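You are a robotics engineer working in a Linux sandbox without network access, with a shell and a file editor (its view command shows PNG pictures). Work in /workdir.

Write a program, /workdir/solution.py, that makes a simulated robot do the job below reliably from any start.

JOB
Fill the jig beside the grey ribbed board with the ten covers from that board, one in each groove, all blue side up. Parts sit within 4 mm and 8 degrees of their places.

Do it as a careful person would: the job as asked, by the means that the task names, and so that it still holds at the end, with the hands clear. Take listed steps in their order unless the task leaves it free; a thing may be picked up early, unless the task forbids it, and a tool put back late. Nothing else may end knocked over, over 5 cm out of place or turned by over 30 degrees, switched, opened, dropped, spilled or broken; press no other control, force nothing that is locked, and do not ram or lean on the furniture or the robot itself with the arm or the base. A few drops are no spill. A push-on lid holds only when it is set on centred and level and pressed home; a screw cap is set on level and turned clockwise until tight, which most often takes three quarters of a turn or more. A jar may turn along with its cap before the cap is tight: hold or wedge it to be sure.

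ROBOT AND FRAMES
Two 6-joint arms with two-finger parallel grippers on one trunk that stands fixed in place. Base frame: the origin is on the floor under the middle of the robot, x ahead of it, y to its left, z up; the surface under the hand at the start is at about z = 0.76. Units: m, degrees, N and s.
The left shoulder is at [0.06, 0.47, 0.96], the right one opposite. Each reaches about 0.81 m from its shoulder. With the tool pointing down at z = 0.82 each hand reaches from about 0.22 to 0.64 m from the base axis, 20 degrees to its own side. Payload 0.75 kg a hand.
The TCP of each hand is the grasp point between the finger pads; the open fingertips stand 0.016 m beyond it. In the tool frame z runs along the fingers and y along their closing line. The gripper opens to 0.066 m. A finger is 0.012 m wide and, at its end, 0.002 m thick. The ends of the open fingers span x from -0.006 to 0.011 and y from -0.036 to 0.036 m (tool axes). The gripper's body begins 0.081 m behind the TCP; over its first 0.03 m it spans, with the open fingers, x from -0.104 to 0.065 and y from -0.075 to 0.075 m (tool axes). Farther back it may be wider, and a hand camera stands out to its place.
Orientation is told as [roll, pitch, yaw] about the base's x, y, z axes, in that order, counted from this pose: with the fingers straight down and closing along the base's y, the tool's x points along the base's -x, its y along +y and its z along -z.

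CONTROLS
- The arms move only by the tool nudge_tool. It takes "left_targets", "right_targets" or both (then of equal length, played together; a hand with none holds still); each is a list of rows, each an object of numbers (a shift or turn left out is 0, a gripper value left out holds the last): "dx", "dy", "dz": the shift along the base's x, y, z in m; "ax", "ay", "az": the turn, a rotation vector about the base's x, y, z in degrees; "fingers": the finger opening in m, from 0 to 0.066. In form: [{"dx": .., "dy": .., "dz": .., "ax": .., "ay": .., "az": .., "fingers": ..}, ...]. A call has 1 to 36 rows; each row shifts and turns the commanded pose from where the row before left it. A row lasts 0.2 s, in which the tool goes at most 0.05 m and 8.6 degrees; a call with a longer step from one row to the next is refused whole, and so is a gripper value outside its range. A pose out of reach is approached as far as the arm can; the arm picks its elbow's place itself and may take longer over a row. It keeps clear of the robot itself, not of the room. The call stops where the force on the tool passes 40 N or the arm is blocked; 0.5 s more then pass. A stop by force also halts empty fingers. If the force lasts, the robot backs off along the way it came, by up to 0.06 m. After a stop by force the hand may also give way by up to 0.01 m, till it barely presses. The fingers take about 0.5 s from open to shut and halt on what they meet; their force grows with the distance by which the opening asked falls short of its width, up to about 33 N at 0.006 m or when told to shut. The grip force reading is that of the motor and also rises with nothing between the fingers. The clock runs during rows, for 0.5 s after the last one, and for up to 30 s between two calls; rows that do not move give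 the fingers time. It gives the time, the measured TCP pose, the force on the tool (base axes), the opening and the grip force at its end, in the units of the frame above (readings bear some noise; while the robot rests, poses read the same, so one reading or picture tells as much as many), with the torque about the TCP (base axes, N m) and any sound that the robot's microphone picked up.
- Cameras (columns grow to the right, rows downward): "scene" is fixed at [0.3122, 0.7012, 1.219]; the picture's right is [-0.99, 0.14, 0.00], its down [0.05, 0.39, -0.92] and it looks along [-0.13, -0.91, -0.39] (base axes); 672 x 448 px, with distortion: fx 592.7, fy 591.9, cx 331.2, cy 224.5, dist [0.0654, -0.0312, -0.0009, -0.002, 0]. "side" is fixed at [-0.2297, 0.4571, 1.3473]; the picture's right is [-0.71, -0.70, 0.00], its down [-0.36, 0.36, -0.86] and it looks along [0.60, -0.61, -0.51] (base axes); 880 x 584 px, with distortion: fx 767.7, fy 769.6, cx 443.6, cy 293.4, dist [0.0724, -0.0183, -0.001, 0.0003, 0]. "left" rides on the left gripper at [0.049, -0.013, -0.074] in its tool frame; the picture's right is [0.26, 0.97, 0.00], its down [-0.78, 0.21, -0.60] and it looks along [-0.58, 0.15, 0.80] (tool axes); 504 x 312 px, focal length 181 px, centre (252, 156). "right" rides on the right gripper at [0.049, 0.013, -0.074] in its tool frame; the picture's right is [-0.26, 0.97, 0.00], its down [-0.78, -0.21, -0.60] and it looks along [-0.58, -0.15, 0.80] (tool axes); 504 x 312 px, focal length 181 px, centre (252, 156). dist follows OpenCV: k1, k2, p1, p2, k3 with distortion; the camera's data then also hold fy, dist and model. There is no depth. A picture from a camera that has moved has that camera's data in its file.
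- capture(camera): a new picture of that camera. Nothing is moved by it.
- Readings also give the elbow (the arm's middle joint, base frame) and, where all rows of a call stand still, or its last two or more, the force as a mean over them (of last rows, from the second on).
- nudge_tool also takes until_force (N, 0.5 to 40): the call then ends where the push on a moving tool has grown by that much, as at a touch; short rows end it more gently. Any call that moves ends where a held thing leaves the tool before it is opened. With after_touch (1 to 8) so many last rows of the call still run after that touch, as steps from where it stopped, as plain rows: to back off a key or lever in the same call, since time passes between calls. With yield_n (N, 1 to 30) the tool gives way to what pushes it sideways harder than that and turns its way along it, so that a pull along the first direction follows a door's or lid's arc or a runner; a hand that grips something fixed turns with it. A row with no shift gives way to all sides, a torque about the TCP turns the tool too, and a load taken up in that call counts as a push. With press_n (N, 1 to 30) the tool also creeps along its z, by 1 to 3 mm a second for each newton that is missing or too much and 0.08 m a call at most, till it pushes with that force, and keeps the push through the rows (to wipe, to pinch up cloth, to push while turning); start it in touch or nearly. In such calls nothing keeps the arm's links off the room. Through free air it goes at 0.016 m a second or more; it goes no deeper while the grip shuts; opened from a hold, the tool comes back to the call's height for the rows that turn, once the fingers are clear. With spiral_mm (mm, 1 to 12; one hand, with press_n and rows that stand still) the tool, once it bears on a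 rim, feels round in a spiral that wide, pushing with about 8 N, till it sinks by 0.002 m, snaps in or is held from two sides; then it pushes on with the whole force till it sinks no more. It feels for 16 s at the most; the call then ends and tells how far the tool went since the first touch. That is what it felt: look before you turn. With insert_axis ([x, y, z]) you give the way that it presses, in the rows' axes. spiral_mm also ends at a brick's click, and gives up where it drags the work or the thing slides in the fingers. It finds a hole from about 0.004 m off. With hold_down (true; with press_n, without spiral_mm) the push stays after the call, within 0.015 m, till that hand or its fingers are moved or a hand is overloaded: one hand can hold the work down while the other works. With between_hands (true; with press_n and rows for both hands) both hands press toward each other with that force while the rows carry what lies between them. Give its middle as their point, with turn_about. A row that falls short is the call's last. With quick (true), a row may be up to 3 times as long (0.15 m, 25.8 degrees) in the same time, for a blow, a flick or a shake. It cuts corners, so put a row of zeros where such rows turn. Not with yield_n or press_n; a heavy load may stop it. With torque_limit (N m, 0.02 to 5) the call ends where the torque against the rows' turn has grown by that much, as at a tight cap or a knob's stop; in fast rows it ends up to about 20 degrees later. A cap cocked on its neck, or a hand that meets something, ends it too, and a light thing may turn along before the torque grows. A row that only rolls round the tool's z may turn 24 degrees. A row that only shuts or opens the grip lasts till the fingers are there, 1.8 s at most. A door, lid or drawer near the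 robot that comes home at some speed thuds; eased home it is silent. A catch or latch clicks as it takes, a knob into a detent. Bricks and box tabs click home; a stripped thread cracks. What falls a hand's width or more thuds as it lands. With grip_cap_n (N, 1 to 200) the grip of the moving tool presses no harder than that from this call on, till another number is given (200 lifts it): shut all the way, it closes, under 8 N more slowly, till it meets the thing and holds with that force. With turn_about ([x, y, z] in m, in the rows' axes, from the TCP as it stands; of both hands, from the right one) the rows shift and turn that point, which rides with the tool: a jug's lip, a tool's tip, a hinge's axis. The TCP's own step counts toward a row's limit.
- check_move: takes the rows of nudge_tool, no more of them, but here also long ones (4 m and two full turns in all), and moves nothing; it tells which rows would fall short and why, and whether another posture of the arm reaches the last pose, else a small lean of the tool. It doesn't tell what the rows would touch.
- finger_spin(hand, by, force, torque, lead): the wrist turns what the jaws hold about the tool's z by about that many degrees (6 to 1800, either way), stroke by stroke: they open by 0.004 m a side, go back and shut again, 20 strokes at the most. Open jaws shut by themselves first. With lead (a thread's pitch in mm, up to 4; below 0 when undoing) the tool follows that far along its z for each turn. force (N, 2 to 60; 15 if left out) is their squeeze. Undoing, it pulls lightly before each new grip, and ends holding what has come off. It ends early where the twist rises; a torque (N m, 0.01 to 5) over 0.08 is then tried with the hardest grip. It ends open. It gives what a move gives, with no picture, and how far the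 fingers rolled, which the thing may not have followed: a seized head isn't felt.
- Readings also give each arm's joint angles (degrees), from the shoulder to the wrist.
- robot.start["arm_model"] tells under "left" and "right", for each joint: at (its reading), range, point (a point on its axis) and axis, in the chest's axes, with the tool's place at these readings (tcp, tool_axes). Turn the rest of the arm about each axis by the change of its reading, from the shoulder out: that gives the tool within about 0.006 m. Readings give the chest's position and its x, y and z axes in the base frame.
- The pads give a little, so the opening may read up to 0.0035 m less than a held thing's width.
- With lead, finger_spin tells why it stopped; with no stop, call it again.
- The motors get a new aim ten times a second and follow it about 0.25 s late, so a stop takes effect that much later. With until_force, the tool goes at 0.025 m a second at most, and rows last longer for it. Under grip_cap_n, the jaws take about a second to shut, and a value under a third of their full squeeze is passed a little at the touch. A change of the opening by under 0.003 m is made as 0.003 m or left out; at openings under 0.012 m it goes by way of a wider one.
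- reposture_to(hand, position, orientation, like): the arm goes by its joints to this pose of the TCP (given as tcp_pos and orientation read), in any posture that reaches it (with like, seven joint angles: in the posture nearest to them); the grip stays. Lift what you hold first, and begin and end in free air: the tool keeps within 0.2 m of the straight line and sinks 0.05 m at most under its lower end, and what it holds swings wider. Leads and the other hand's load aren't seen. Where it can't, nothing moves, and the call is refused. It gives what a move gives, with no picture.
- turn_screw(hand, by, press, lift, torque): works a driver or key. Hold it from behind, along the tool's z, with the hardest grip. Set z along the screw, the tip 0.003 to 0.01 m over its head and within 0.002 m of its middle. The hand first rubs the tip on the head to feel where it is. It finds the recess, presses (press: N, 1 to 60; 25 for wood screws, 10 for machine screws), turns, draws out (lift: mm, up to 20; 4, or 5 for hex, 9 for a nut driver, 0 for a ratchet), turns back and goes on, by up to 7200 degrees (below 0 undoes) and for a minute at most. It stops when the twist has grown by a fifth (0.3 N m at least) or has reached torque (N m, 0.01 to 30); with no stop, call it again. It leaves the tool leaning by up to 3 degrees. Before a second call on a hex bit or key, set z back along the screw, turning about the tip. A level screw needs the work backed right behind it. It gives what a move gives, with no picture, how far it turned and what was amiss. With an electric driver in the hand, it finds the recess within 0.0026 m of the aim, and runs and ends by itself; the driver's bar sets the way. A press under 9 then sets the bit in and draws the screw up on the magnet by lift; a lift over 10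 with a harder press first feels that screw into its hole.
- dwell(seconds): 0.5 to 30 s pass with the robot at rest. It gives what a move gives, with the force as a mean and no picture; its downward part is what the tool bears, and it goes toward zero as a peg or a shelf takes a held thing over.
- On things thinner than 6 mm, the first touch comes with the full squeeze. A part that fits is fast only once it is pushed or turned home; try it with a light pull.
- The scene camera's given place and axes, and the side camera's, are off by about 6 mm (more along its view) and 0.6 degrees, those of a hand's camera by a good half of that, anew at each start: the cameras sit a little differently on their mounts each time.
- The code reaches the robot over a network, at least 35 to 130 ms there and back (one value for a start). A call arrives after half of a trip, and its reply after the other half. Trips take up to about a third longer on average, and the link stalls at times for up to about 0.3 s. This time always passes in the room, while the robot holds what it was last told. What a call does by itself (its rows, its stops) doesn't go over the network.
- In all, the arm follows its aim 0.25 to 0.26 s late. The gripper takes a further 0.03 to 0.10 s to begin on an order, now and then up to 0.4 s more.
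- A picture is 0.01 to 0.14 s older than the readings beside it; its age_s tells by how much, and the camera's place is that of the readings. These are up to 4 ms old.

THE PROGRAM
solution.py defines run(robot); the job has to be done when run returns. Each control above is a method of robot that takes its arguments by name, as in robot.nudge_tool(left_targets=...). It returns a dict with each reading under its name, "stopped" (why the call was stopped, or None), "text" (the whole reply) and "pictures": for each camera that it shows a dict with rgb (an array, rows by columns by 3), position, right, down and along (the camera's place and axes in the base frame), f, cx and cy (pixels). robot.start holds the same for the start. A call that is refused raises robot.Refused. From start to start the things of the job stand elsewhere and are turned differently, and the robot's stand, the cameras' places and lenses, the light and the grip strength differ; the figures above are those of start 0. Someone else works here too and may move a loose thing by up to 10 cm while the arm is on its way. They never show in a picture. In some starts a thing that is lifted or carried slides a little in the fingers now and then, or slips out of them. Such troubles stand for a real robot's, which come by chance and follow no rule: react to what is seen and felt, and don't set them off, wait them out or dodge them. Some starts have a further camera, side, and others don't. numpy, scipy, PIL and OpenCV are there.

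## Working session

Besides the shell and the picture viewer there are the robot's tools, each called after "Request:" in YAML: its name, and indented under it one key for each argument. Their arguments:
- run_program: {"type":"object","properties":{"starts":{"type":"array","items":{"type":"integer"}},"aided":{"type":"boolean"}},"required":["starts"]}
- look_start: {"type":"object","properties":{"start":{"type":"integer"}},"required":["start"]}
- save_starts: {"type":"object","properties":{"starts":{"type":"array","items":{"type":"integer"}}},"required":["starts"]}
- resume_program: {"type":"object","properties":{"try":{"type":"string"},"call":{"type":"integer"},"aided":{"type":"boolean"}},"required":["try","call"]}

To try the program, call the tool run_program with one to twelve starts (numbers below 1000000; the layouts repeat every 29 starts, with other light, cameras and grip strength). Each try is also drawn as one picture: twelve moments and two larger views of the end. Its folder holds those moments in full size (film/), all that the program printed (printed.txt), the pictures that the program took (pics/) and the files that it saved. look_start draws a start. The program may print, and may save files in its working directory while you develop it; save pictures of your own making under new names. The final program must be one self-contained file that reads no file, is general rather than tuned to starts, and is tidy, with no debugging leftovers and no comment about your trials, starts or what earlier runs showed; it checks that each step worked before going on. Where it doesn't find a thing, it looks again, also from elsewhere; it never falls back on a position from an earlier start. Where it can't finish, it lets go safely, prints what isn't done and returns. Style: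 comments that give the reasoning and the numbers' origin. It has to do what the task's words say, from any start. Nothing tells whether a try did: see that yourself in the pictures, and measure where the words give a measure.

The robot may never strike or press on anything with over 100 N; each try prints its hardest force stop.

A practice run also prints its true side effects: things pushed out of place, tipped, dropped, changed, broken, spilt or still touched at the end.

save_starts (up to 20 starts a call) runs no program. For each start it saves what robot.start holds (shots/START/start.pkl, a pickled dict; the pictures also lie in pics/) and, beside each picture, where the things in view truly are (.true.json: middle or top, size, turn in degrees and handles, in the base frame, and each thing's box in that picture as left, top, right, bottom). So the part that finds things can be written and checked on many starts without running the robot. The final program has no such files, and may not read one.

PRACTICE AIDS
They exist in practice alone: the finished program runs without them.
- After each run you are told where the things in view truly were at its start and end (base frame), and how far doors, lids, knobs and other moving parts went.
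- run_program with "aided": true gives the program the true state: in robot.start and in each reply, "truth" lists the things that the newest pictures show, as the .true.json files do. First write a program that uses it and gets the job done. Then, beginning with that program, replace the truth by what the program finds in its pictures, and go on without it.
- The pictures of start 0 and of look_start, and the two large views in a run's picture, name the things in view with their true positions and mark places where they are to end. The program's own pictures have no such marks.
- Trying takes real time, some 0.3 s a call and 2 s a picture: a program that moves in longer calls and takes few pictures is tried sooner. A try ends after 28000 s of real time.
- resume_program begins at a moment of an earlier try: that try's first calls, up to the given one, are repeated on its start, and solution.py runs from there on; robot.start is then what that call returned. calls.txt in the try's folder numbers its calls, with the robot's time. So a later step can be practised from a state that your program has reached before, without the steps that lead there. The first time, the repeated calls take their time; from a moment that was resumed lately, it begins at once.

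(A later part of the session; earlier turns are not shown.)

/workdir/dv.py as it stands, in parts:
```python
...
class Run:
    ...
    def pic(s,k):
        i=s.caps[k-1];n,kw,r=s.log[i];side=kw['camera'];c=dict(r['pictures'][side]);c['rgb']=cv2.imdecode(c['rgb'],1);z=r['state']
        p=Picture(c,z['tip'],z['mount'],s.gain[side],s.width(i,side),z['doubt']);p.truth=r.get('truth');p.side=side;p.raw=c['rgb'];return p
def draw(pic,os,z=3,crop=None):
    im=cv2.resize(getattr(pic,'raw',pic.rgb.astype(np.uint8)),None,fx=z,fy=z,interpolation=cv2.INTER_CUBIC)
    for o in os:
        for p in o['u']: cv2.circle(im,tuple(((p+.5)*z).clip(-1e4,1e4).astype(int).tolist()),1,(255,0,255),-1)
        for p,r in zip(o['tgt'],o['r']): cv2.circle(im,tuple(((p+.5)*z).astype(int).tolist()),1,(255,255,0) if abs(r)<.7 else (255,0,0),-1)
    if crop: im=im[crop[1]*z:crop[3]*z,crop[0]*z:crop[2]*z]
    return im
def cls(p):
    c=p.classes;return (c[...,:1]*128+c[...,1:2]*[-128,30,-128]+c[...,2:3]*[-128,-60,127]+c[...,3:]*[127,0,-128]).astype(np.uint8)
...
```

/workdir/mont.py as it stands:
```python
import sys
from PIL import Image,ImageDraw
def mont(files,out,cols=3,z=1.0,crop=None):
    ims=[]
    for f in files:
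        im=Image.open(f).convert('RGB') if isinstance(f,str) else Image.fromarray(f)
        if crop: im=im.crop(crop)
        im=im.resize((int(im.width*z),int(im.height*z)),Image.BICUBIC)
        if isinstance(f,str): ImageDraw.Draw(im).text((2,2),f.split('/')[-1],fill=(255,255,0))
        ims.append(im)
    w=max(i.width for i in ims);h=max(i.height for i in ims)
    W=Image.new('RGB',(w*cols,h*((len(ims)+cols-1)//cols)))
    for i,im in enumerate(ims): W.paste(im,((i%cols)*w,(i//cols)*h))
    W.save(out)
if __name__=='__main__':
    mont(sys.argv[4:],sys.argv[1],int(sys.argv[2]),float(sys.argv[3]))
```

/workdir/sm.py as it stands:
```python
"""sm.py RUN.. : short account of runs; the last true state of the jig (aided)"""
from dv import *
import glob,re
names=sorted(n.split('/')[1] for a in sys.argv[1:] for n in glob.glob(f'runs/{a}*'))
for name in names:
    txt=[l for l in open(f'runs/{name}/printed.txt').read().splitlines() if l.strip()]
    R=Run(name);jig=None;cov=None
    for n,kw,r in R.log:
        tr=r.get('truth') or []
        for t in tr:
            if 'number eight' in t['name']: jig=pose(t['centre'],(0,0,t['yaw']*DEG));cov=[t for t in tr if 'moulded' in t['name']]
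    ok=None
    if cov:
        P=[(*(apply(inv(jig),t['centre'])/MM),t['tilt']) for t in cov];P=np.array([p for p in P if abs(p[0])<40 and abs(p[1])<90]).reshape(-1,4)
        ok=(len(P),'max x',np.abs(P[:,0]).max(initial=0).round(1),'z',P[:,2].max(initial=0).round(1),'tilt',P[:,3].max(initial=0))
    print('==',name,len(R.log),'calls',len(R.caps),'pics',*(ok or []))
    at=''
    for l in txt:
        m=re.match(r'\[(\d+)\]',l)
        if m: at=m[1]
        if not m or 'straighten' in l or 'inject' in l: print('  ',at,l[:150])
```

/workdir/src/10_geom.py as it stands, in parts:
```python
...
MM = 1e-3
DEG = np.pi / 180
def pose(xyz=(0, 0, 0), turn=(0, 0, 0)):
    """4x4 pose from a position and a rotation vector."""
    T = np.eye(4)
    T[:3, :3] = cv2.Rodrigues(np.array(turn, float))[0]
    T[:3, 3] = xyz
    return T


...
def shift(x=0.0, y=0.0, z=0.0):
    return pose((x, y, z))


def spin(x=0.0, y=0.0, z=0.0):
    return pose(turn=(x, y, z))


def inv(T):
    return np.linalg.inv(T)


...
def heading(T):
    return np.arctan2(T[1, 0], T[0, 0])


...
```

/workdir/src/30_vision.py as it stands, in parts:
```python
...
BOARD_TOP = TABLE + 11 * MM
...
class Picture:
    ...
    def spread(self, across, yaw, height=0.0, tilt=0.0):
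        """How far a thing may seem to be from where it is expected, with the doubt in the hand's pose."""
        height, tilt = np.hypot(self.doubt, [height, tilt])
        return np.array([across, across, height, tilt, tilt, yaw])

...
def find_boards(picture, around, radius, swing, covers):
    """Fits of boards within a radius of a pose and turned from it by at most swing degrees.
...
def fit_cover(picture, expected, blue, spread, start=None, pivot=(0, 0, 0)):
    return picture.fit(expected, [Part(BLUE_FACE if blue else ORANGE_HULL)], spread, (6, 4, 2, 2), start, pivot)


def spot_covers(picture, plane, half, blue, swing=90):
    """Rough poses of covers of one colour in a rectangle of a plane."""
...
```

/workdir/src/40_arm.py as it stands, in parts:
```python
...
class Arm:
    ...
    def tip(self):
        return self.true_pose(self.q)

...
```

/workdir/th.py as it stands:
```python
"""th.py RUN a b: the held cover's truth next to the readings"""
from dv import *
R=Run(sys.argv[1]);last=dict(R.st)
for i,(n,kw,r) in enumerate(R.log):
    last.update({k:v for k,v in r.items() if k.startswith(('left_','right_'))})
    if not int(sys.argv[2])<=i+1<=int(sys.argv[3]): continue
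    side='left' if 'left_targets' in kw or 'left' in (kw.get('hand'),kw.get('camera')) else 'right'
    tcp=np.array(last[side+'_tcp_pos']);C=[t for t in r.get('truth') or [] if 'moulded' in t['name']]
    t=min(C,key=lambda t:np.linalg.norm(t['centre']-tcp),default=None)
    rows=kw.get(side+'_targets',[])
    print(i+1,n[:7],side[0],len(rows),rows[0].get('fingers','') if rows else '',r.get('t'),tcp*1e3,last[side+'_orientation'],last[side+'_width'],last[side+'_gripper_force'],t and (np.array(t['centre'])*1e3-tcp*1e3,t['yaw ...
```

View /workdir/v/pv.png

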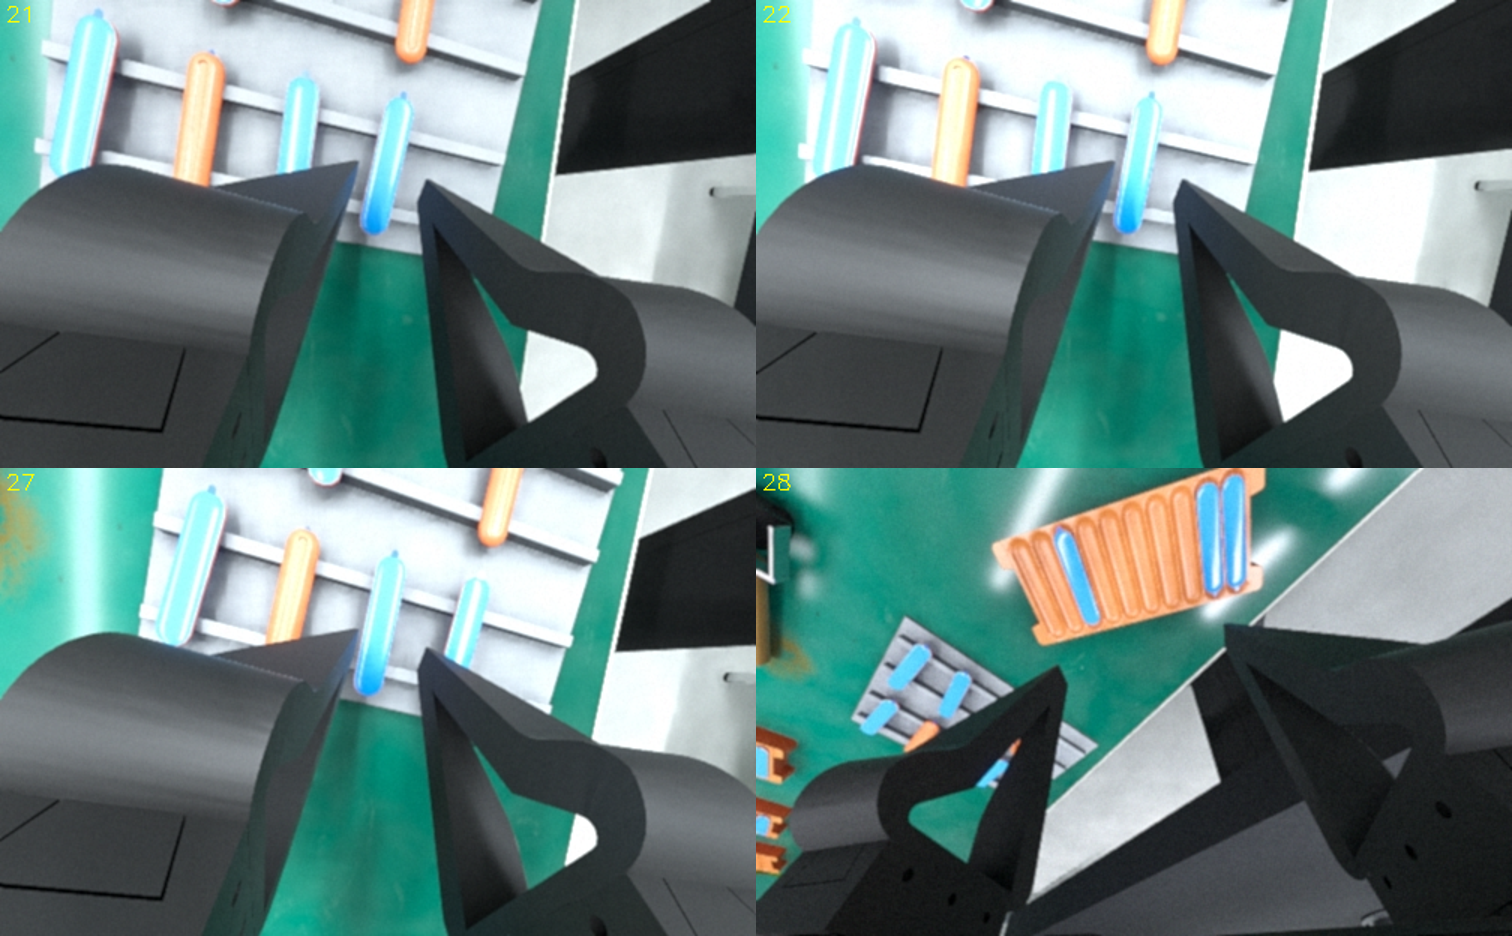

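```bash
cd /workdir && cat > m14.py <<'E'
from dv import *
R=Run('023_start11');ims=[]
for k,c,h in ((22,[395.5,144.6,775.9],82),(27,[434.4,142.7,775.8],84)):
    p=R.pic(k)
    # level as in the run
    fits=find_boards(p,pose((.429,.103,BOARD_TOP),(0,0,83*DEG)),.04,45,[])
    f=max(fits,key=lambda f:f.count);print(f.count,f.share)
    turn=spin(*np.cross(f.pose[:3,2],[0,0,1]));pv=shift(*p.tip[:3,3]);ch=pv@turn@inv(pv);rise=BOARD_TOP-(ch@f.pose)[2,3];p.tip=shift(z=rise)@ch@p.tip;p.doubt=np.array([.4*MM,.5*DEG])
    T=pose(np.array(c)*MM,(0,0,h*DEG))
    near=spot_covers(p,T,np.full(2,20*MM),True,30);print([(n[:3,3]/MM,heading(n)/DEG) for n in near])
    for S in (T,near[0]):
        fit=fit_cover(p,S,True,p.spread(4*MM,6*DEG,.5*MM,DEG));print(fit.pose[:3,3]/MM,heading(fit.pose)/DEG,fit.count,fit.share)
        ims.append(draw(p,[p.debug],6,(215,30,315,170)))
    ims.append(cv2.resize(cls(p),None,fx=6,fy=6,interpolation=0)[180:1020,215*6:315*6])
mont(ims,'v/a.png',cols=3,z=.8)
E
python3 m14.py
```

```text
Traceback (most recent call last):
  File "/workdir/m14.py", line 7, in <module>
    f=max(fits,key=lambda f:f.count);print(f.count,f.share)
ValueError: max() iterable argument is empty
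```

View /workdir/v/a.png

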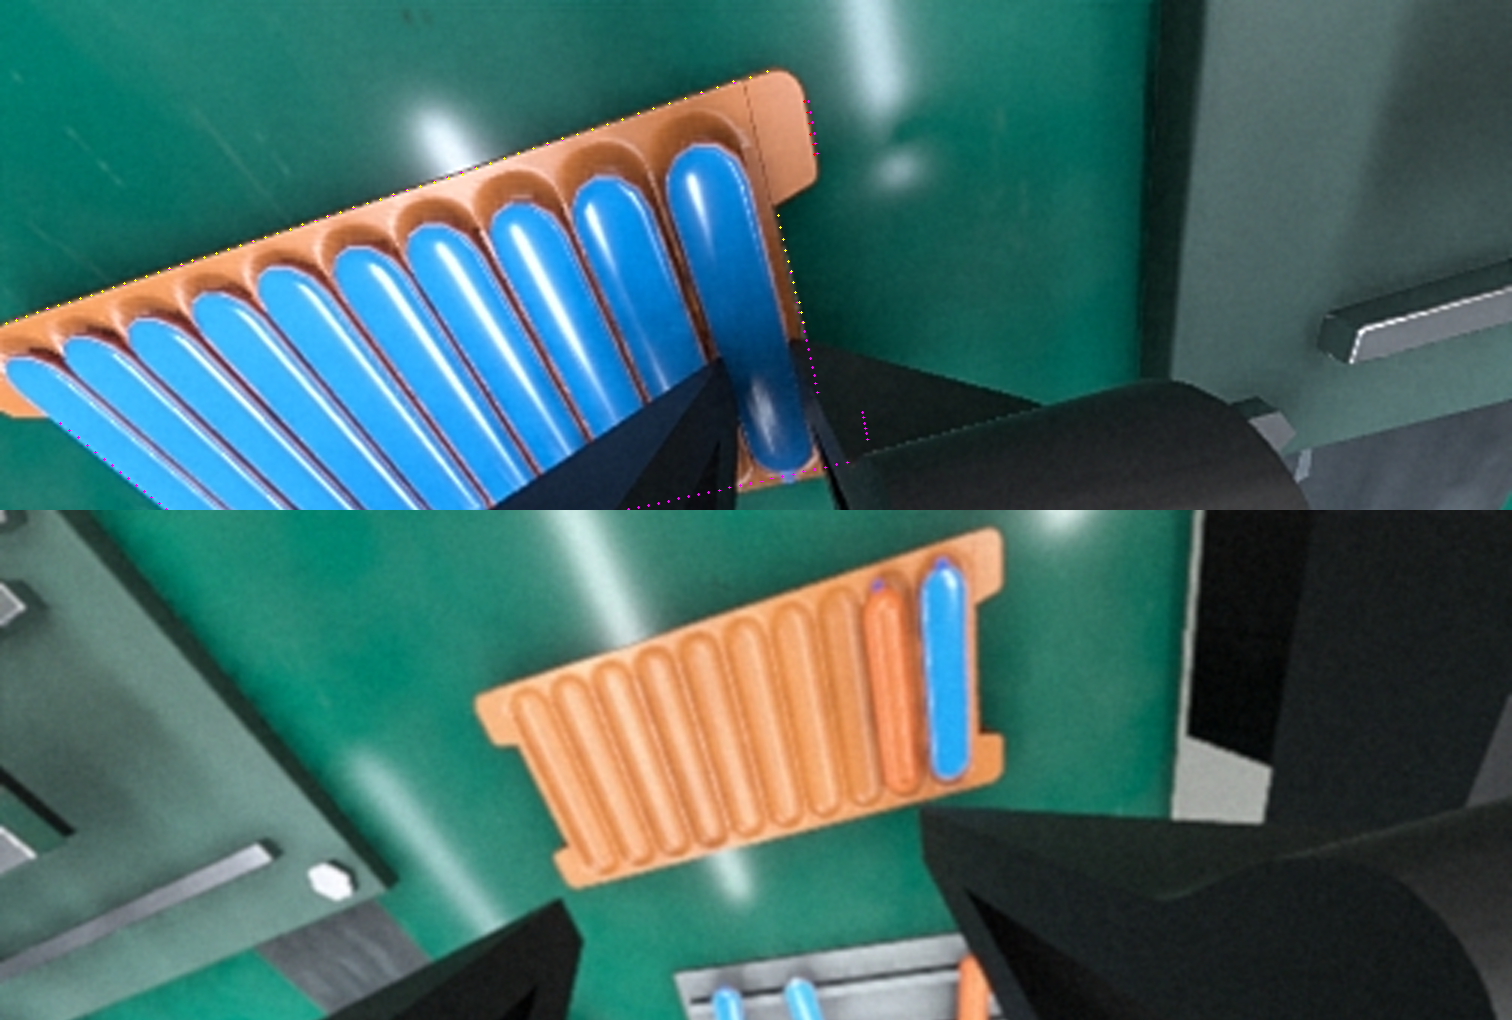

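```bash
cd /workdir && cat > m14.py <<'E'
from dv import *
R=Run('023_start11');ims=[]
for k,c,h in ((22,[395.5,144.6,775.9],82),(27,[434.4,142.7,775.8],84)):
    p=R.pic(k)
    p.doubt=np.array([.4*MM,.5*DEG])
    T=pose(np.array(c)*MM,(0,0,h*DEG))
    near=spot_covers(p,T,np.full(2,20*MM),True,30);print([(n[:3,3]/MM,heading(n)/DEG) for n in near])
    for S in (T,near[0]):
        fit=fit_cover(p,S,True,p.spread(4*MM,6*DEG,.5*MM,DEG));print(fit.pose[:3,3]/MM,heading(fit.pose)/DEG,fit.count,fit.share)
        ims.append(draw(p,[p.debug],6,(215,30,315,170)))
    ims.append(cv2.resize(cls(p),None,fx=6,fy=6,interpolation=0)[180:1020,215*6:315*6])
mont(ims,'v/a.png',cols=3,z=.7)
E
python3 m14.py
```

```text
[(array([395.71, 146.09, 775.9 ]), np.float64(82.0)), (array([436.02, 141.93, 775.9 ]), np.float64(82.0))]
[395.46 144.56 775.79] 81.49806258026126 29 0.5576923076923077
[395.48 144.72 775.85] 81.56753114966523 29 0.5576923076923077
[(array([432.91, 142.86, 775.8 ]), np.float64(84.0)), (array([395.46, 145.28, 775.8 ]), np.float64(84.0))]
[434.35 142.63 775.62] 84.05235859271995 27 0.5869565217391305
[434.32 142.59 775.58] 83.95629704947969 27 0.5869565217391305
```

View /workdir/v/a.png

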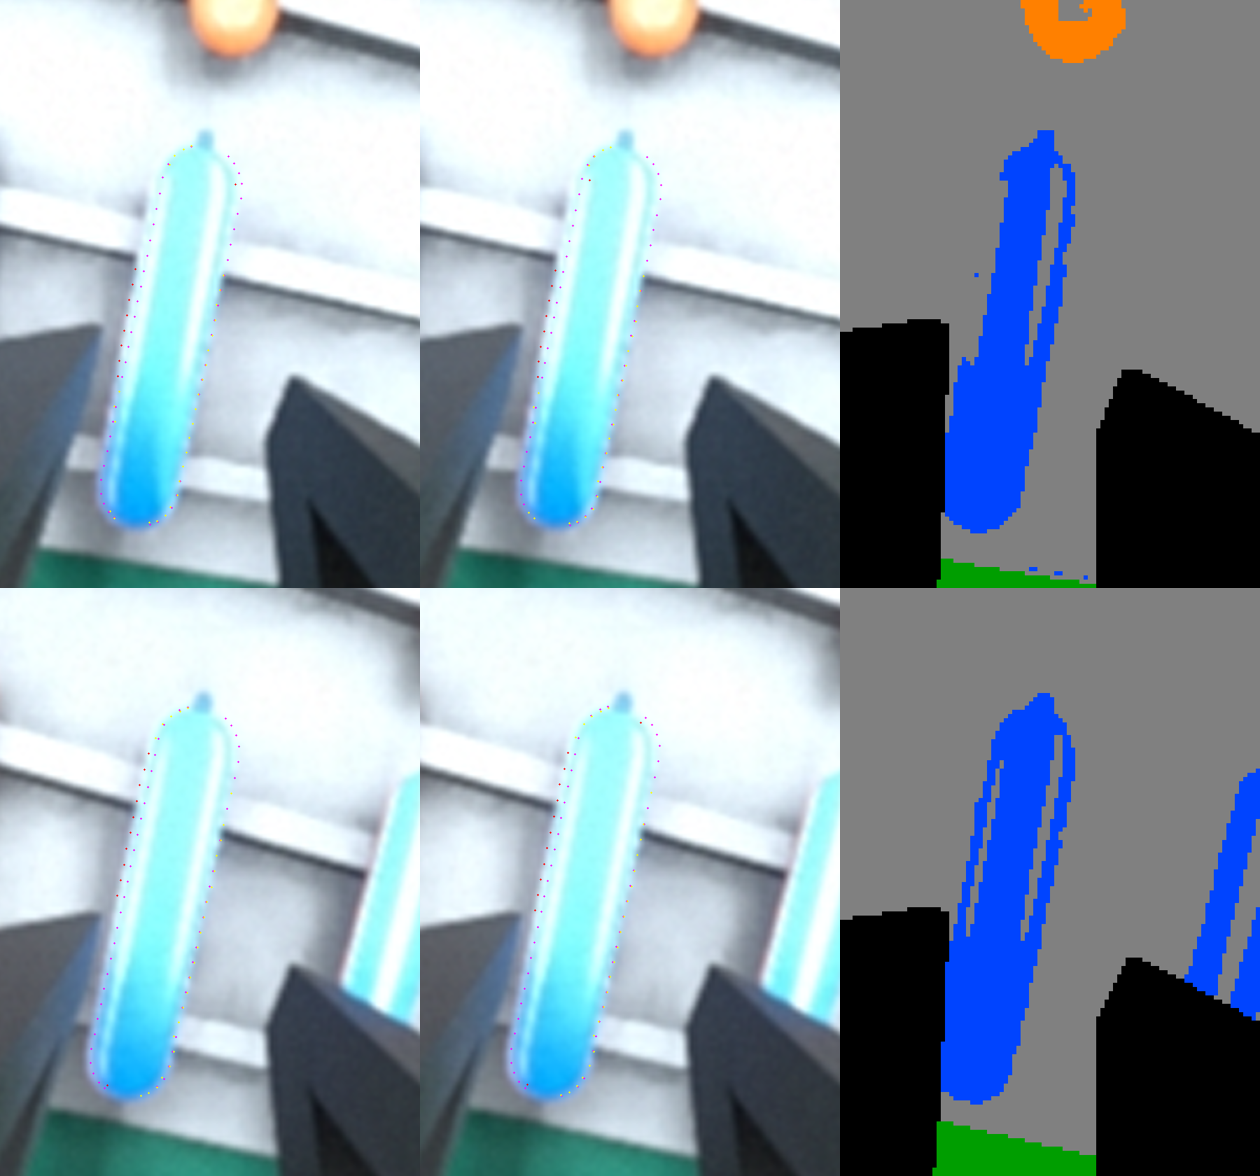

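```bash
cd /workdir && grep . runs/023_start16/printed.txt | grep -v -E "band|level|roll |settle" | awk -F'[][]' '($2>=262 && $2<=400) || /Setback/' | cut -c1-170 | tail -120
```

```text
[293]   picture 75 right
[293]   jig [ 353.3 -103.1  776. ] 6.8
[293]     cover True [ 303.  -116.3  765. ] -75 21 0.37
[293]     cover True [ 297.4 -127.   765. ] 83 6 0.1
[293]     cover True [ 302.  -170.1  765. ] 79 0 0.0
[295]   picture 76 right
[295]   jig [ 350.7 -102.6  776. ] 6.9
[297]   picture 77 right
[297]   jig [ 353.9 -102.1  776. ] 6.9
[297]  filled [1 1 1 1 0 0 0 0 1 1] askew [] rolls [ 1.9  3.4  0.9  1.   0.   0.   0.   0.  -2.8  6. ]
[301]   picture 78 left
[301]   board [401.2 116.9 771. ] -90.2
[301]     cover True [477.6  76.9 776. ] -95 57 0.98
[301]     cover True [474.8  78.7 781. ] -95 58 1.0
[301]     cover False [362.   77.6 771. ] -89 49 1.0
[301]     cover False [440.4 156.2 771. ] -92 58 1.0
[301]     cover False [438.3 156.8 775.9] -92 58 1.0
[301]     cover False [361.1  79.2 776. ] -89 48 1.0
[304]   picture 79 right
[304]   jig [ 346.9 -100.   776. ] 6.7
[304]     cover True [439.1 -67.8 765. ] -90 0 0.0
[304]     cover True [436.1   2.1 765. ] -90 5 0.09
[304]     cover True [ 288.8 -188.7  765. ] -90 0 0.0
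[304]     cover True [288.7 -70.4 765. ] -84 8 0.14
[304]     cover True [284.3  37.6 765. ] -91 2 0.04
[306]   picture 80 right
[306]   jig [ 344.3 -101.3  776. ] 6.6
[306]     cover True [ 293.9 -119.1  765. ] -79 15 0.26
[306]     cover True [ 445.  -118.1  765. ] -90 0 0.0
[306]     cover True [437.2 -11.2 765. ] -90 0 0.0
[306]     cover True [446.5 -11.2 765. ] -90 0 0.0
[306]     cover True [ 296.2 -223.5  765. ] -90 0 0.0
[306]     cover True [446.5 -71.6 765. ] -90 0 0.0
[306]     cover True [437.2 -57.7 765. ] -90 0 0.0
[308]   picture 81 right
[308]   jig [ 350.8 -102.7  776. ] 7.0
[308]     cover True [303.8   3.3 765. ] -90 4 0.08
[308]     cover True [449.4   0.4 765. ] 86 6 0.23
[308]     cover False [309.1 -95.  768.7] -80 26 1.0
[308]  stock 4 6 [(False, array([309., -95., 769.]))]
[308] choose left False [309.1 -95.  768.7] -80 lean 0 effort -391
[312]   picture 82 left
[312]   jig [351. -98. 776.] 7.1
[312]     cover False [308.2 -89.8 768. ] -82 26 0.96
[312]   away [ 0.3 -2.7 -1.9 -1.5 -0.2  1.9]
[320]   shut 0.0 [-0.6  3.1  2.9]
[324]   picture 83 left
[324]   jig [352.3 -84.2 776. ] 4.5
[324]     cover False [ 310.4 -104.6  760.1] -85 27 0.9
[324]   away [  0.6  20.2  -0.4 -14.9  -3.4   3.2]
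Setback: a pose is out of the left arm's reach.
[333]   picture 84 right
[333]   jig [353.8 -89.5 776. ] 4.3
[333]     cover True [ 299.6 -112.1  765. ] 96 23 0.42
[335]   picture 85 right
[335]   jig [351.9 -88.7 776. ] 4.5
[337]   picture 86 right
[337]   jig [355.1 -87.9 776. ] 4.5
[337]  filled [1 1 1 1 0 0 0 0 1 1] askew [] rolls [ 1.7  4.   4.3  4.3  0.   0.   0.   0.  -3.2 -1.3]
[341]   picture 87 left
[341]   board [401.1 116.1 771. ] -90.2
[341]     cover True [477.8  76.4 776. ] -95 58 1.0
[341]     cover True [475.1  78.3 780.9] -94 58 1.0
[341]     cover False [362.   77.  771.1] -89 44 1.0
[341]     cover False [440.5 155.9 771. ] -92 58 1.0
[341]     cover False [438.4 156.4 775.7] -91 58 1.0
[344]   picture 88 right
[344]   jig [347.7 -86.2 776. ] 4.1
[344]     cover True [455.8 -64.6 765. ] -90 0 0.0
[344]     cover True [454.5   1.9 765. ] -90 6 0.1
[344]     cover True [ 311.6 -170.1  765. ] -84 0 0.0
[344]     cover False [ 305.8 -105.3  759.9] -85 29 1.0
[344]  stock 4 6 [(False, array([ 306., -105.,  760.]))]
[344] choose left True [477.8  76.4 776. ] 85 lean 10 effort 31
[347]   picture 89 left
[347]   board [397.3 109.4 771. ] -90.5
[347]     cover True [475.2  68.3 776. ] 85 57 0.98
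[347]   away [ 2.4  8.1 -1.   0.3 -1.1  1. ]
[350]   shut 0.012 [-0.3 -0.4  0.6]
[352]   picture 90 left
[352]    held [ 0.2 -0.1 -0.  -0.   0.8  0. ] tip in cover [ 9.   0.1 -2.5] 32 1.0 [0.3 0.2 1.  1.  2.5 0.5]
[352] fill left 7 1
[355]   picture 91 left
[355]    held [-0.  -0.3  0.2  0.1  0.7  0.2] tip in cover [ 9.3  0.3 -2.7] 31 0.97 [0.3 0.2 1.  1.  2.6 0.5]
[355]   jig [354.7 -83.7 776. ] 4.8
[355]   miss [-8.3 -0.4 25.6  1.3  1.4 -0.5] fall 6.2
[360]   picture 92 left
[360]    held [-0.3 -0.2 -0.4 -0.  -0.7  0. ] tip in cover [ 9.5  0.2 -2.4] 32 1.0 [0.3 0.2 1.  1.  2.5 0.5]
[360]   jig [355.  -84.4 776. ] 4.7
[360]   miss [-1.4  0.8 -0.1  0.4  1.4  0.1] fall 6.0
[363]   picture 93 left
[363]   jig [355.1 -84.  776. ] 4.8
[363] choose left False [436.9 149.  771. ] 88 lean 0 effort 107
[366]   picture 94 left
[366]   board [400.2 110.5 771. ] -90.5
[366]     cover False [439.9 149.6 771.2] 88 54 0.96
[366]   away [-0.7 -1.6  1.2 -1.7 -0.9 -0.3]
[370]   shut 0.012 [-0.   1.3  0. ]
[372]   picture 95 left
[372]    held [ 0.3  0.  -0.4 -0.  -0.8  0.1] tip in cover [ 8.7 -0.  -1. ] 30 0.97 [0.2 0.2 1.  1.  2.4 0.5]
[372] turn over left
[375]   picture 96 left
[375]    held [ 0.1 -0.1 -0.4  0.  -0.9 -0.2] tip in cover [ 8.9  0.2 -0.9] 29 0.94 [0.2 0.2 1.  1.  2.5 0.5]
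[379]   picture 97 right
[379]   face [ 1.3 -1.1 -2.7  0.6  1.2  0.5] 43 0.74 [0.4 0.4 2.5 2.9 3.2 0.6]
[381]   picture 98 right
[381]   face [-0.8  1.4 -0.9  1.   0.5 -0.1] 43 0.74 [0.2 0.2 1.5 2.7 2.1 0.4]
[389]   picture 99 right
[389]    held [ 0.4 -0.6 -1.   0.2 -2.5  0.3] tip in cover [ 9.   0.5 -9.8] 29 1.0 [0.2 0.3 1.1 1.  1.8 0.5]
[389] put right [280. -30. 760.]
Setback: the right hand has lost its cover.
[398]   picture 100 right
[398]   jig [354.7 -89.2 776. ] 4.4
[398]     cover True [274.3 -29.4 765. ] 89 48 0.98
[398]     cover True [ 300.5 -110.9  765. ] 96 25 0.43
[400]   picture 101 right
[400]   jig [352.1 -88.7 776. ] 4.5
Setback: the right hand has lost its cover.
Setback: a cover isn't where it was.
Setback: the right hand has lost its cover.
```

```bash
cd /workdir && python3 th.py 023_start16 386 394 | cut -c1-200; grep . runs/023_start16/printed.txt | grep -v -E "band|level|roll |settle| 0 0.0$" | awk -F'[][]' '($2>=400 && $2<=430) || ($2>=500 && $2<=590)' | grep -v picture | cut -c1-150 | tail -100
```

```text
386 nudge_t l 3 0.045 1041.7 [362.3 124.8 902.5] [-89.1, 0.0, -0.9] 0.0448 0.0 (array([-10.3, -11.8,  -2.5]), 180.0, 93) 
387 nudge_t l 5  1043.3 [364.6 184.2 903.9] [-89.2, -0.4, -0.5] 0.0448 0.0 (array([-12.6, -71.2,  -3.9]), 180.0, 93) 
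388 nudge_t l 23  1048.6 [ 312.5  378.4 1035.6] [0.3, -0.9, -0.1] 0.0448 0.1 (array([  39.5, -265.4, -135.6]), 180.0, 93) 
389 capture r 0  None [337.2 107.6 902.1] [-87.1, 2.8, 178.0] 0.012 32.8 (array([14.8,  5.4, -2.1]), 180.0, 93) 
390 nudge_t r 36  1056.6 [280.  -37.9 799.2] [1.6, 1.4, -90.2] 0.0036 33.2 (array([ -1. ,  13.9, -11.2]), -93.0, 88) 
391 dwell r 0  1057.7 [280.2 -38.3 798.8] [1.6, 1.3, -90.2] 0.0036 32.7 (array([ -0.2,  14.3, -11.8]), -93.0, 88) 
392 repostu l 0  1058.5 [ 311.3  379.  1034.8] [0.4, -1.0, -0.2] 0.0448 0.0 (array([  46.7, -304. , -261.8]), -91.0, 180) 
393 repostu r 0  1059.4 [280.2 -38.4 799.9] [1.5, 1.1, -90.3] 0.0036 33.2 (array([ -0.2,  13.4, -11.9]), -93.0, 88) 
394 nudge_t r 3 0.0155 1060.8 [280.3 -37.6 800. ] [1.6, 1.3, -90.2] 0.016 0.0 (array([ -7.3,  14.6, -38. ]), -93.0, 0) 
[400]   jig [352.1 -88.7 776. ] 4.5
[402]   jig [355.1 -88.1 776. ] 4.4
[402]  filled [1 1 1 1 0 0 0 1 1 1] askew [] rolls [ 1.8  4.2  4.3  4.2  0.   0.   0.  -4.6  3.1 -1.2]
[406]   board [401.  116.6 771. ] -90.2
[406]     cover False [361.9  77.5 771. ] -89 52 1.0
[406]     cover False [361.   79.  775.9] -89 52 1.0
[409]   jig [348.5 -86.3 776. ] 4.4
[409]     cover True [267.2 -27.9 769.9] -91 58 1.0
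[409]     cover True [440.7   1.9 765. ] -90 5 0.11
[409]     cover True [ 294.9 -135.3  765. ] -82 2 0.03
[411]   jig [350.6 -86.9 776. ] 4.4
[411]     cover True [269.2 -27.5 770. ] -91 58 1.0
[411]     cover True [302.1   5.9 765. ] -90 4 0.09
[411]     cover True [450.1   2.8 765. ] 83 6 0.23
[411]     cover False [ 309.4 -107.5  760. ] -84 29 1.0
[411]  stock 3 7 [(True, array([274., -29., 765.])), (False, array([ 309., -108.,  760.]))]
[411] choose right True [274.3 -29.4 765. ] -91 lean 0 effort 7
[414]   jig [355.5 -86.1 776. ] 5.0
[414]     cover True [273.2 -25.5 765.9] -91 58 1.0
[414]   away [ 1.4 -4.4  1.2 -0.3 -0.6 -0. ]
[418]   shut 0.012 [ 0.9  0.7 -0.2]
[420]    held [-0.3 -0.1  0.4  0.   0.3  0.2] tip in cover [ 8.5  0.1 -2.6] 32 0.97 [0.2 0.2 0.9 1.  2.  0.5]
[420] fill right 4 1
[423]    held [-0.5 -0.1  0.4 -0.  -0.1  0.1] tip in cover [ 8.6  0.1 -2.7] 32 0.97 [0.2 0.2 0.9 1.  2.  0.5]
[423]   jig [353.3 -88.3 776. ] 4.5
[423]   miss [ 2.2  1.2 24.2  0.7 -0.8  0.4] fall 5.4
[502]    held [-0.9  0.1  1.  -0.2  1.2 -0.4] tip in cover [10.2 -0.  -3.1] 31 1.0 [0.2 0.2 1.  1.  2.5 0.5]
[502]   jig [353.9 -88.3 776. ] 4.5
[502]   miss [ 2.7  2.9 23.4  0.7 -2.1  0.3] fall 5.9
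[504]    held [-1.   0.3  1.2 -0.2  1.9 -0.5] tip in cover [10.4 -0.2 -3.1] 30 0.97 [0.2 0.2 1.  1.  2.5 0.5]
[504]   jig [353.4 -88.2 776. ] 4.5
[504]   miss [ 0.7 -0.  -0.1 -0.3 -0.8 -0.2] fall 6.0
[507]   jig [353.6 -88.6 776. ] 4.4
[507] choose right False [ 306.8 -108.1  759.9] -84 lean 0 effort 142
[510]   jig [352.8 -87.  776. ] 4.6
[510]     cover False [ 310.4 -107.4  760. ] -85 26 0.93
[510]   away [-1.9 -1.4 -0.7  0.1  0.6  0.1]
[514]   shut 0.0 [  5.9   7.  -14.7]
[518]   jig [349.7 -88.7 776. ] 3.7
[518]     cover False [ 304.5 -108.7  760.1] -91 31 0.91
[526]   jig [351.3 -90.9 776. ] 3.4
[526]     cover True [ 294.2 -113.   765. ] 89 26 0.45
[526]     cover True [ 302.1 -168.8  765. ] 77 4 0.1
[528]   jig [348.7 -90.4 776. ] 3.5
[530]   jig [351.8 -90.1 776. ] 3.4
[530]  filled [1 1 1 1 1 1 0 1 1 1] askew [] rolls [ 1.5  1.8  1.7  0.4  0.1  1.6  0.  -5.8 -5.9 -1.5]
[534]   board [400.7 116.6 771. ] -90.2
[537]   jig [344.  -88.4 776. ] 3.1
[537]     cover True [452.7   1.1 765. ] -91 5 0.09
[537]     cover False [ 299.4 -106.8  760. ] -91 32 0.94
[537]  stock 1 9 [(False, array([ 299., -107.,  760.]))]
[537] choose left False [ 299.4 -106.8  760. ] 89 lean 20 effort 160
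[541]   jig [347.9 -85.4 776. ] 3.5
[541]     cover False [ 303.2 -105.1  760.3] 89 39 0.93
[541]   away [-4.5  0.8 -2.3  0.6  0.   0.4]
[545]   shut 0.0 [ 4.  -2.9 -4.4]
[549]   jig [359.7 -85.5 776. ] 3.8
[549]     cover False [ 301.4 -105.   760.3] 90 43 0.93
[549]   away [ 0.9 -0.2  0.9 -0.3  0.1 -0.8]
[553]   shut 0.012 [ 2.5 -0.6 -0.2]
[555]    held [-0.1  0.1  1.3 -0.   1.6  0.3] tip in cover [ 6.7 -0.1  0.7] 30 1.0 [0.4 0.2 1.  1.  2.7 0.5]
[555] turn over left
[558]    held [-0.5  0.   0.3 -0.   0.1  0.3] tip in cover [ 7.2 -0.1  1.5] 30 1.0 [0.5 0.2 1.  1.  2.7 0.5]
[562]   face [ 0.2 -0.3 -4.   0.3  1.9  0.9] 41 0.71 [0.4 0.3 2.6 2.9 3.3 0.6]
[564]   face [-0.4  1.6  0.8  0.7 -0.5 -0.2] 44 0.76 [0.2 0.3 1.4 2.8 2.1 0.4]
[570]    held [ 0.1 -0.6 -1.4  0.2 -3.7  0.2] tip in cover [11.3  0.5 -9.3] 30 1.0 [0.2 0.3 1.4 1.  2.4 0.5]
[570] put right [280. -90. 760.]
[573]    held [ 0.2  0.4  0.2 -0.1 -1.5 -0.4] tip in cover [ 11.6  -0.3 -10.5] 30 1.0 [0.2 0.2 1.4 1.  2.5 0.5]
[573]   jig [360.8 -87.4 776. ] 3.8
[576] choose right True [280. -90. 765.] -90 lean 0 effort 7
[578]     cover True [279.4 -90.3 765.4] -90 58 1.0
[578]   away [ 1.1  0.6 -0.8  0.1 -0.  -0.3]
[581]   shut 0.0116 [-0.3  0.2  0.6]
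[583]    held [-0.1 -0.3 -0.9  0.2 -1.7  0.4] tip in cover [ 9.4  0.2 -2.5] 31 0.97 [0.2 0.2 0.9 1.  1.9 0.5]
[583] fill right 6 1
```

```bash
cd /workdir && cat m4.py; ls runs | wc -l; timeout 550 python3 m4.py 01 02 2>&1 | cut -c1-170 | tail -80
```

```text
"""where slipped covers came to rest (aided runs)"""
from dv import *
from k1 import upd
import glob
for d in sorted(sum([glob.glob(f'runs/{a}*') for a in sys.argv[1:]],[])):
    try: st,log=pickle.load(open(d+'/log.pkl','rb'))
    except Exception: continue
    tr={}
    for t in st.get('truth') or []: upd(tr,t)
    for i,(n,kw,r) in enumerate(log):
        for t in r.get('truth') or []: upd(tr,t)
        if n=='nudge_tool' and ('left the tool' in (r['stopped'] or '') or r.get('injected')):
            s='left' if 'left_targets' in kw else 'right';tcp=np.array(r[s+'_tcp_pos'])
            prev=[t['centre'] for t in log[i-1][2].get('truth') or [] if 'moulded' in t['name']]
            j=min(i+2,len(log)-1)
            new=[t for t in log[j][2].get('truth') or [] if 'moulded' in t['name'] and min([np.linalg.norm(np.array(t['centre'])-p) for p in prev],default=1)>.004]
            def say(t):
                for k,h in (('jig',JIG_HALF),('board',BOARD_HALF)):
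                    if k in tr and within(tr[k],h+.02,t['centre']): return (k,apply(inv(tr[k]),t['centre']).round(3)*1e3,round((t['yaw']-heading(tr[k])/DEG+90)%180-90),t['tilt'])
                return ('mat',t['centre'],t['tilt'])
            print(d[5:],i+1,'level' if abs(r[s+'_orientation'][0])>45 else 'down',round(tcp[2]-.776,3),*[say(t) for t in new[:3]])
53
013_start0 217 level 0.127 ('board', array([-10.,  -6., 129.]), 89, 2)
014_start0 36 down 0.05 ('jig', array([ 1., 50.,  1.]), 0, 166)
015_start4 38 down 0.087 ('jig', array([ -8., -66.,   2.]), -38, 180)
015_start4 124 down 0.249 ('mat', [0.486, 0.07, 0.762], 0) ('board', array([-38.,  95.,  -1.]), 33, 16)
015_start4 171 down 0.118 ('jig', array([-52.,  -9., -14.]), 87, 0)
015_start4 279 down 0.23 ('board', array([-23., -41.,   3.]), 10, 169)
015_start5 228 down 0.029 ('board', array([40., 85.,  2.]), 2, 0)
015_start7 114 down 0.022 ('jig', array([ 4., 67.,  0.]), 0, 0)
019_start4 176 down 0.023 ('jig', array([ 1., 40.,  1.]), 0, 164)
019_start7 100 down 0.032 ('jig', array([  7., -41.,   4.]), 47, 172)
021_start10 42 down 0.036 ('jig', array([-23.,   6.,   3.]), -29, 0)
021_start13 109 down 0.051 ('jig', array([-43., -44.,  -1.]), 1, 28)
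022_start6 67 down 0.042
023_start1 120 down 0.022 ('jig', array([ -1., -49.,   1.]), 0, 17)
023_start1 161 down 0.062 ('jig', array([  7., -68.,   4.]), 28, 8)
023_start1 223 down 0.029
023_start11 121 down 0.082 ('jig', array([ -3., 101., -14.]), 2, 180)
023_start11 157 down 0.076 ('jig', array([ 1., 23.,  0.]), 0, 0)
023_start11 187 down 0.054 ('mat', [0.484, -0.035, 0.766], 7)
023_start14 145 down 0.044 ('board', array([-40.,  -0.,   2.]), 3, 0)
023_start14 173 down 0.066 ('jig', array([  1., -22.,   0.]), -1, 0)
023_start14 274 down 0.02 ('mat', [0.281, -0.032, 0.762], 0)
023_start16 52 down 0.032 ('jig', array([-2., 52.,  0.]), 0, 0)
023_start16 75 down 0.054 ('mat', [0.29, 0.019, 0.762], 0)
023_start16 109 down 0.053 ('jig', array([-2., 66.,  0.]), -1, 0)
023_start16 133 down 0.06 ('jig', array([  7., -37.,   1.]), 1, 3)
023_start16 285 down 0.05 ('jig', array([ 43., -12.,  -9.]), -83, 105)
023_start3 25 down 0.026 ('jig', array([ 1., 98., -5.]), -52, 17)
023_start3 91 down 0.062 ('jig', array([ 9., 10.,  3.]), -86, 0)
023_start3 216 down 0.087 ('jig', array([  9., -17.,   2.]), 10, 16)
023_start5 134 down 0.054 ('jig', array([  1., -23.,   0.]), 1, 0)
023_start5 262 level 0.125 ('board', array([ -3., -42.,  -5.]), 77, 180)
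```

```bash
cd /workdir && cat resume.py x8.py x9.py; ls x*.py; cat ed.py; python3 sm.py 021 019 018 020 | grep == ; ls runs
```

```text
def resumed(robot, name):
    """Development only: a Job for a resumed try."""
    now = robot.start
    old = _pk.load(open(f'/workdir/runs/{name}/log.pkl', 'rb'))[0]
    robot.start = old
    job = Job(robot)
    for arm in job.arms:
        arm.read(now); arm.take_over()
    return job
def _run(robot):
    name = next(n for n in NAMES if _pk.load(open(f'/workdir/runs/{n}/log.pkl', 'rb'))[0]['arm_model'] == robot.start.get('arm_model', 0) or len(NAMES) == 1)
    job = resumed(robot, name)
    st, log = _pk.load(open(f'/workdir/runs/{name}/log.pkl', 'rb'))
    for t in st['truth'] + [t for n, kw, r in log for t in r.get('truth') or []]:
        if 'number eight' in t['name']: job.jig = pose((*t['centre'][:2], JIG_TOP), (0, 0, t['yaw'] * DEG))
        if t['name'] == 'ribbed board' and t['centre'][1] < .3: job.board = pose((*t['centre'][:2], BOARD_TOP), (0, 0, t['yaw'] * DEG))
    step = job.step
    def until():
        if job.stock_taken and not job.askew.any() and job.missing() == 0 and all(job.on_board(c.pose) for c in job.loose): return True
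        return step() or len(_SPY[0].log) > MOST
    job.step = until
    job.work()
NAMES=['021_start6'];MOST=220
x1.py
x2.py
x3.py
x4.py
x5.py
x6.py
x8.py
x9.py
"""ed(file, old, new): exact, unique replacement"""
def ed(f,a,b):
    p=f'/workdir/src/{f}.py';s=open(p).read();assert s.count(a)==1,(s.count(a),a[:80]);open(p,'w').write(s.replace(a,b))
def edf(f,start,end,new):
    """replace from the line with start up to (not including) the line with end"""
    p=f'/workdir/src/{f}.py';s=open(p).read();assert s.count(start)==1,(s.count(start),start);i=s.index(start);j=s.index(end,i+len(start));open(p,'w').write(s[:i]+new+s[j:])
002_start1
004_start0
005_start0
006_start0
006_start1
006_start2
007_start0
008_start0
009_start0
009_start15
009_start24
009_start27
009_start3
009_start30
011_start0
012_start0
013_start0
013_start3
014_start0
014_start3
015_start1
015_start2
015_start4
015_start5
015_start6
015_start7
016_start2
016_start4
016_start6
016_start7
017_start2
017_start6
018_start6
019_start2
019_start4
019_start6
019_start7
019_start8
019_start9
020_start9
021_start10
021_start13
021_start21
021_start27
021_start35
021_start6
022_start6
023_start1
023_start11
023_start14
023_start16
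023_start3
023_start5Traceback (most recent call last):
  File "/workdir/sm.py", line 7, in <module>
    R=Run(name);jig=None;cov=None
  File "/workdir/dv.py", line 14, in __init__
    s.gain={k:white_balance(s.st['pictures'][k]['rgb']) for k in ('left','right')}
                            ~~~~~~~~~~~~~~~~^^^
KeyError: 'left'
```

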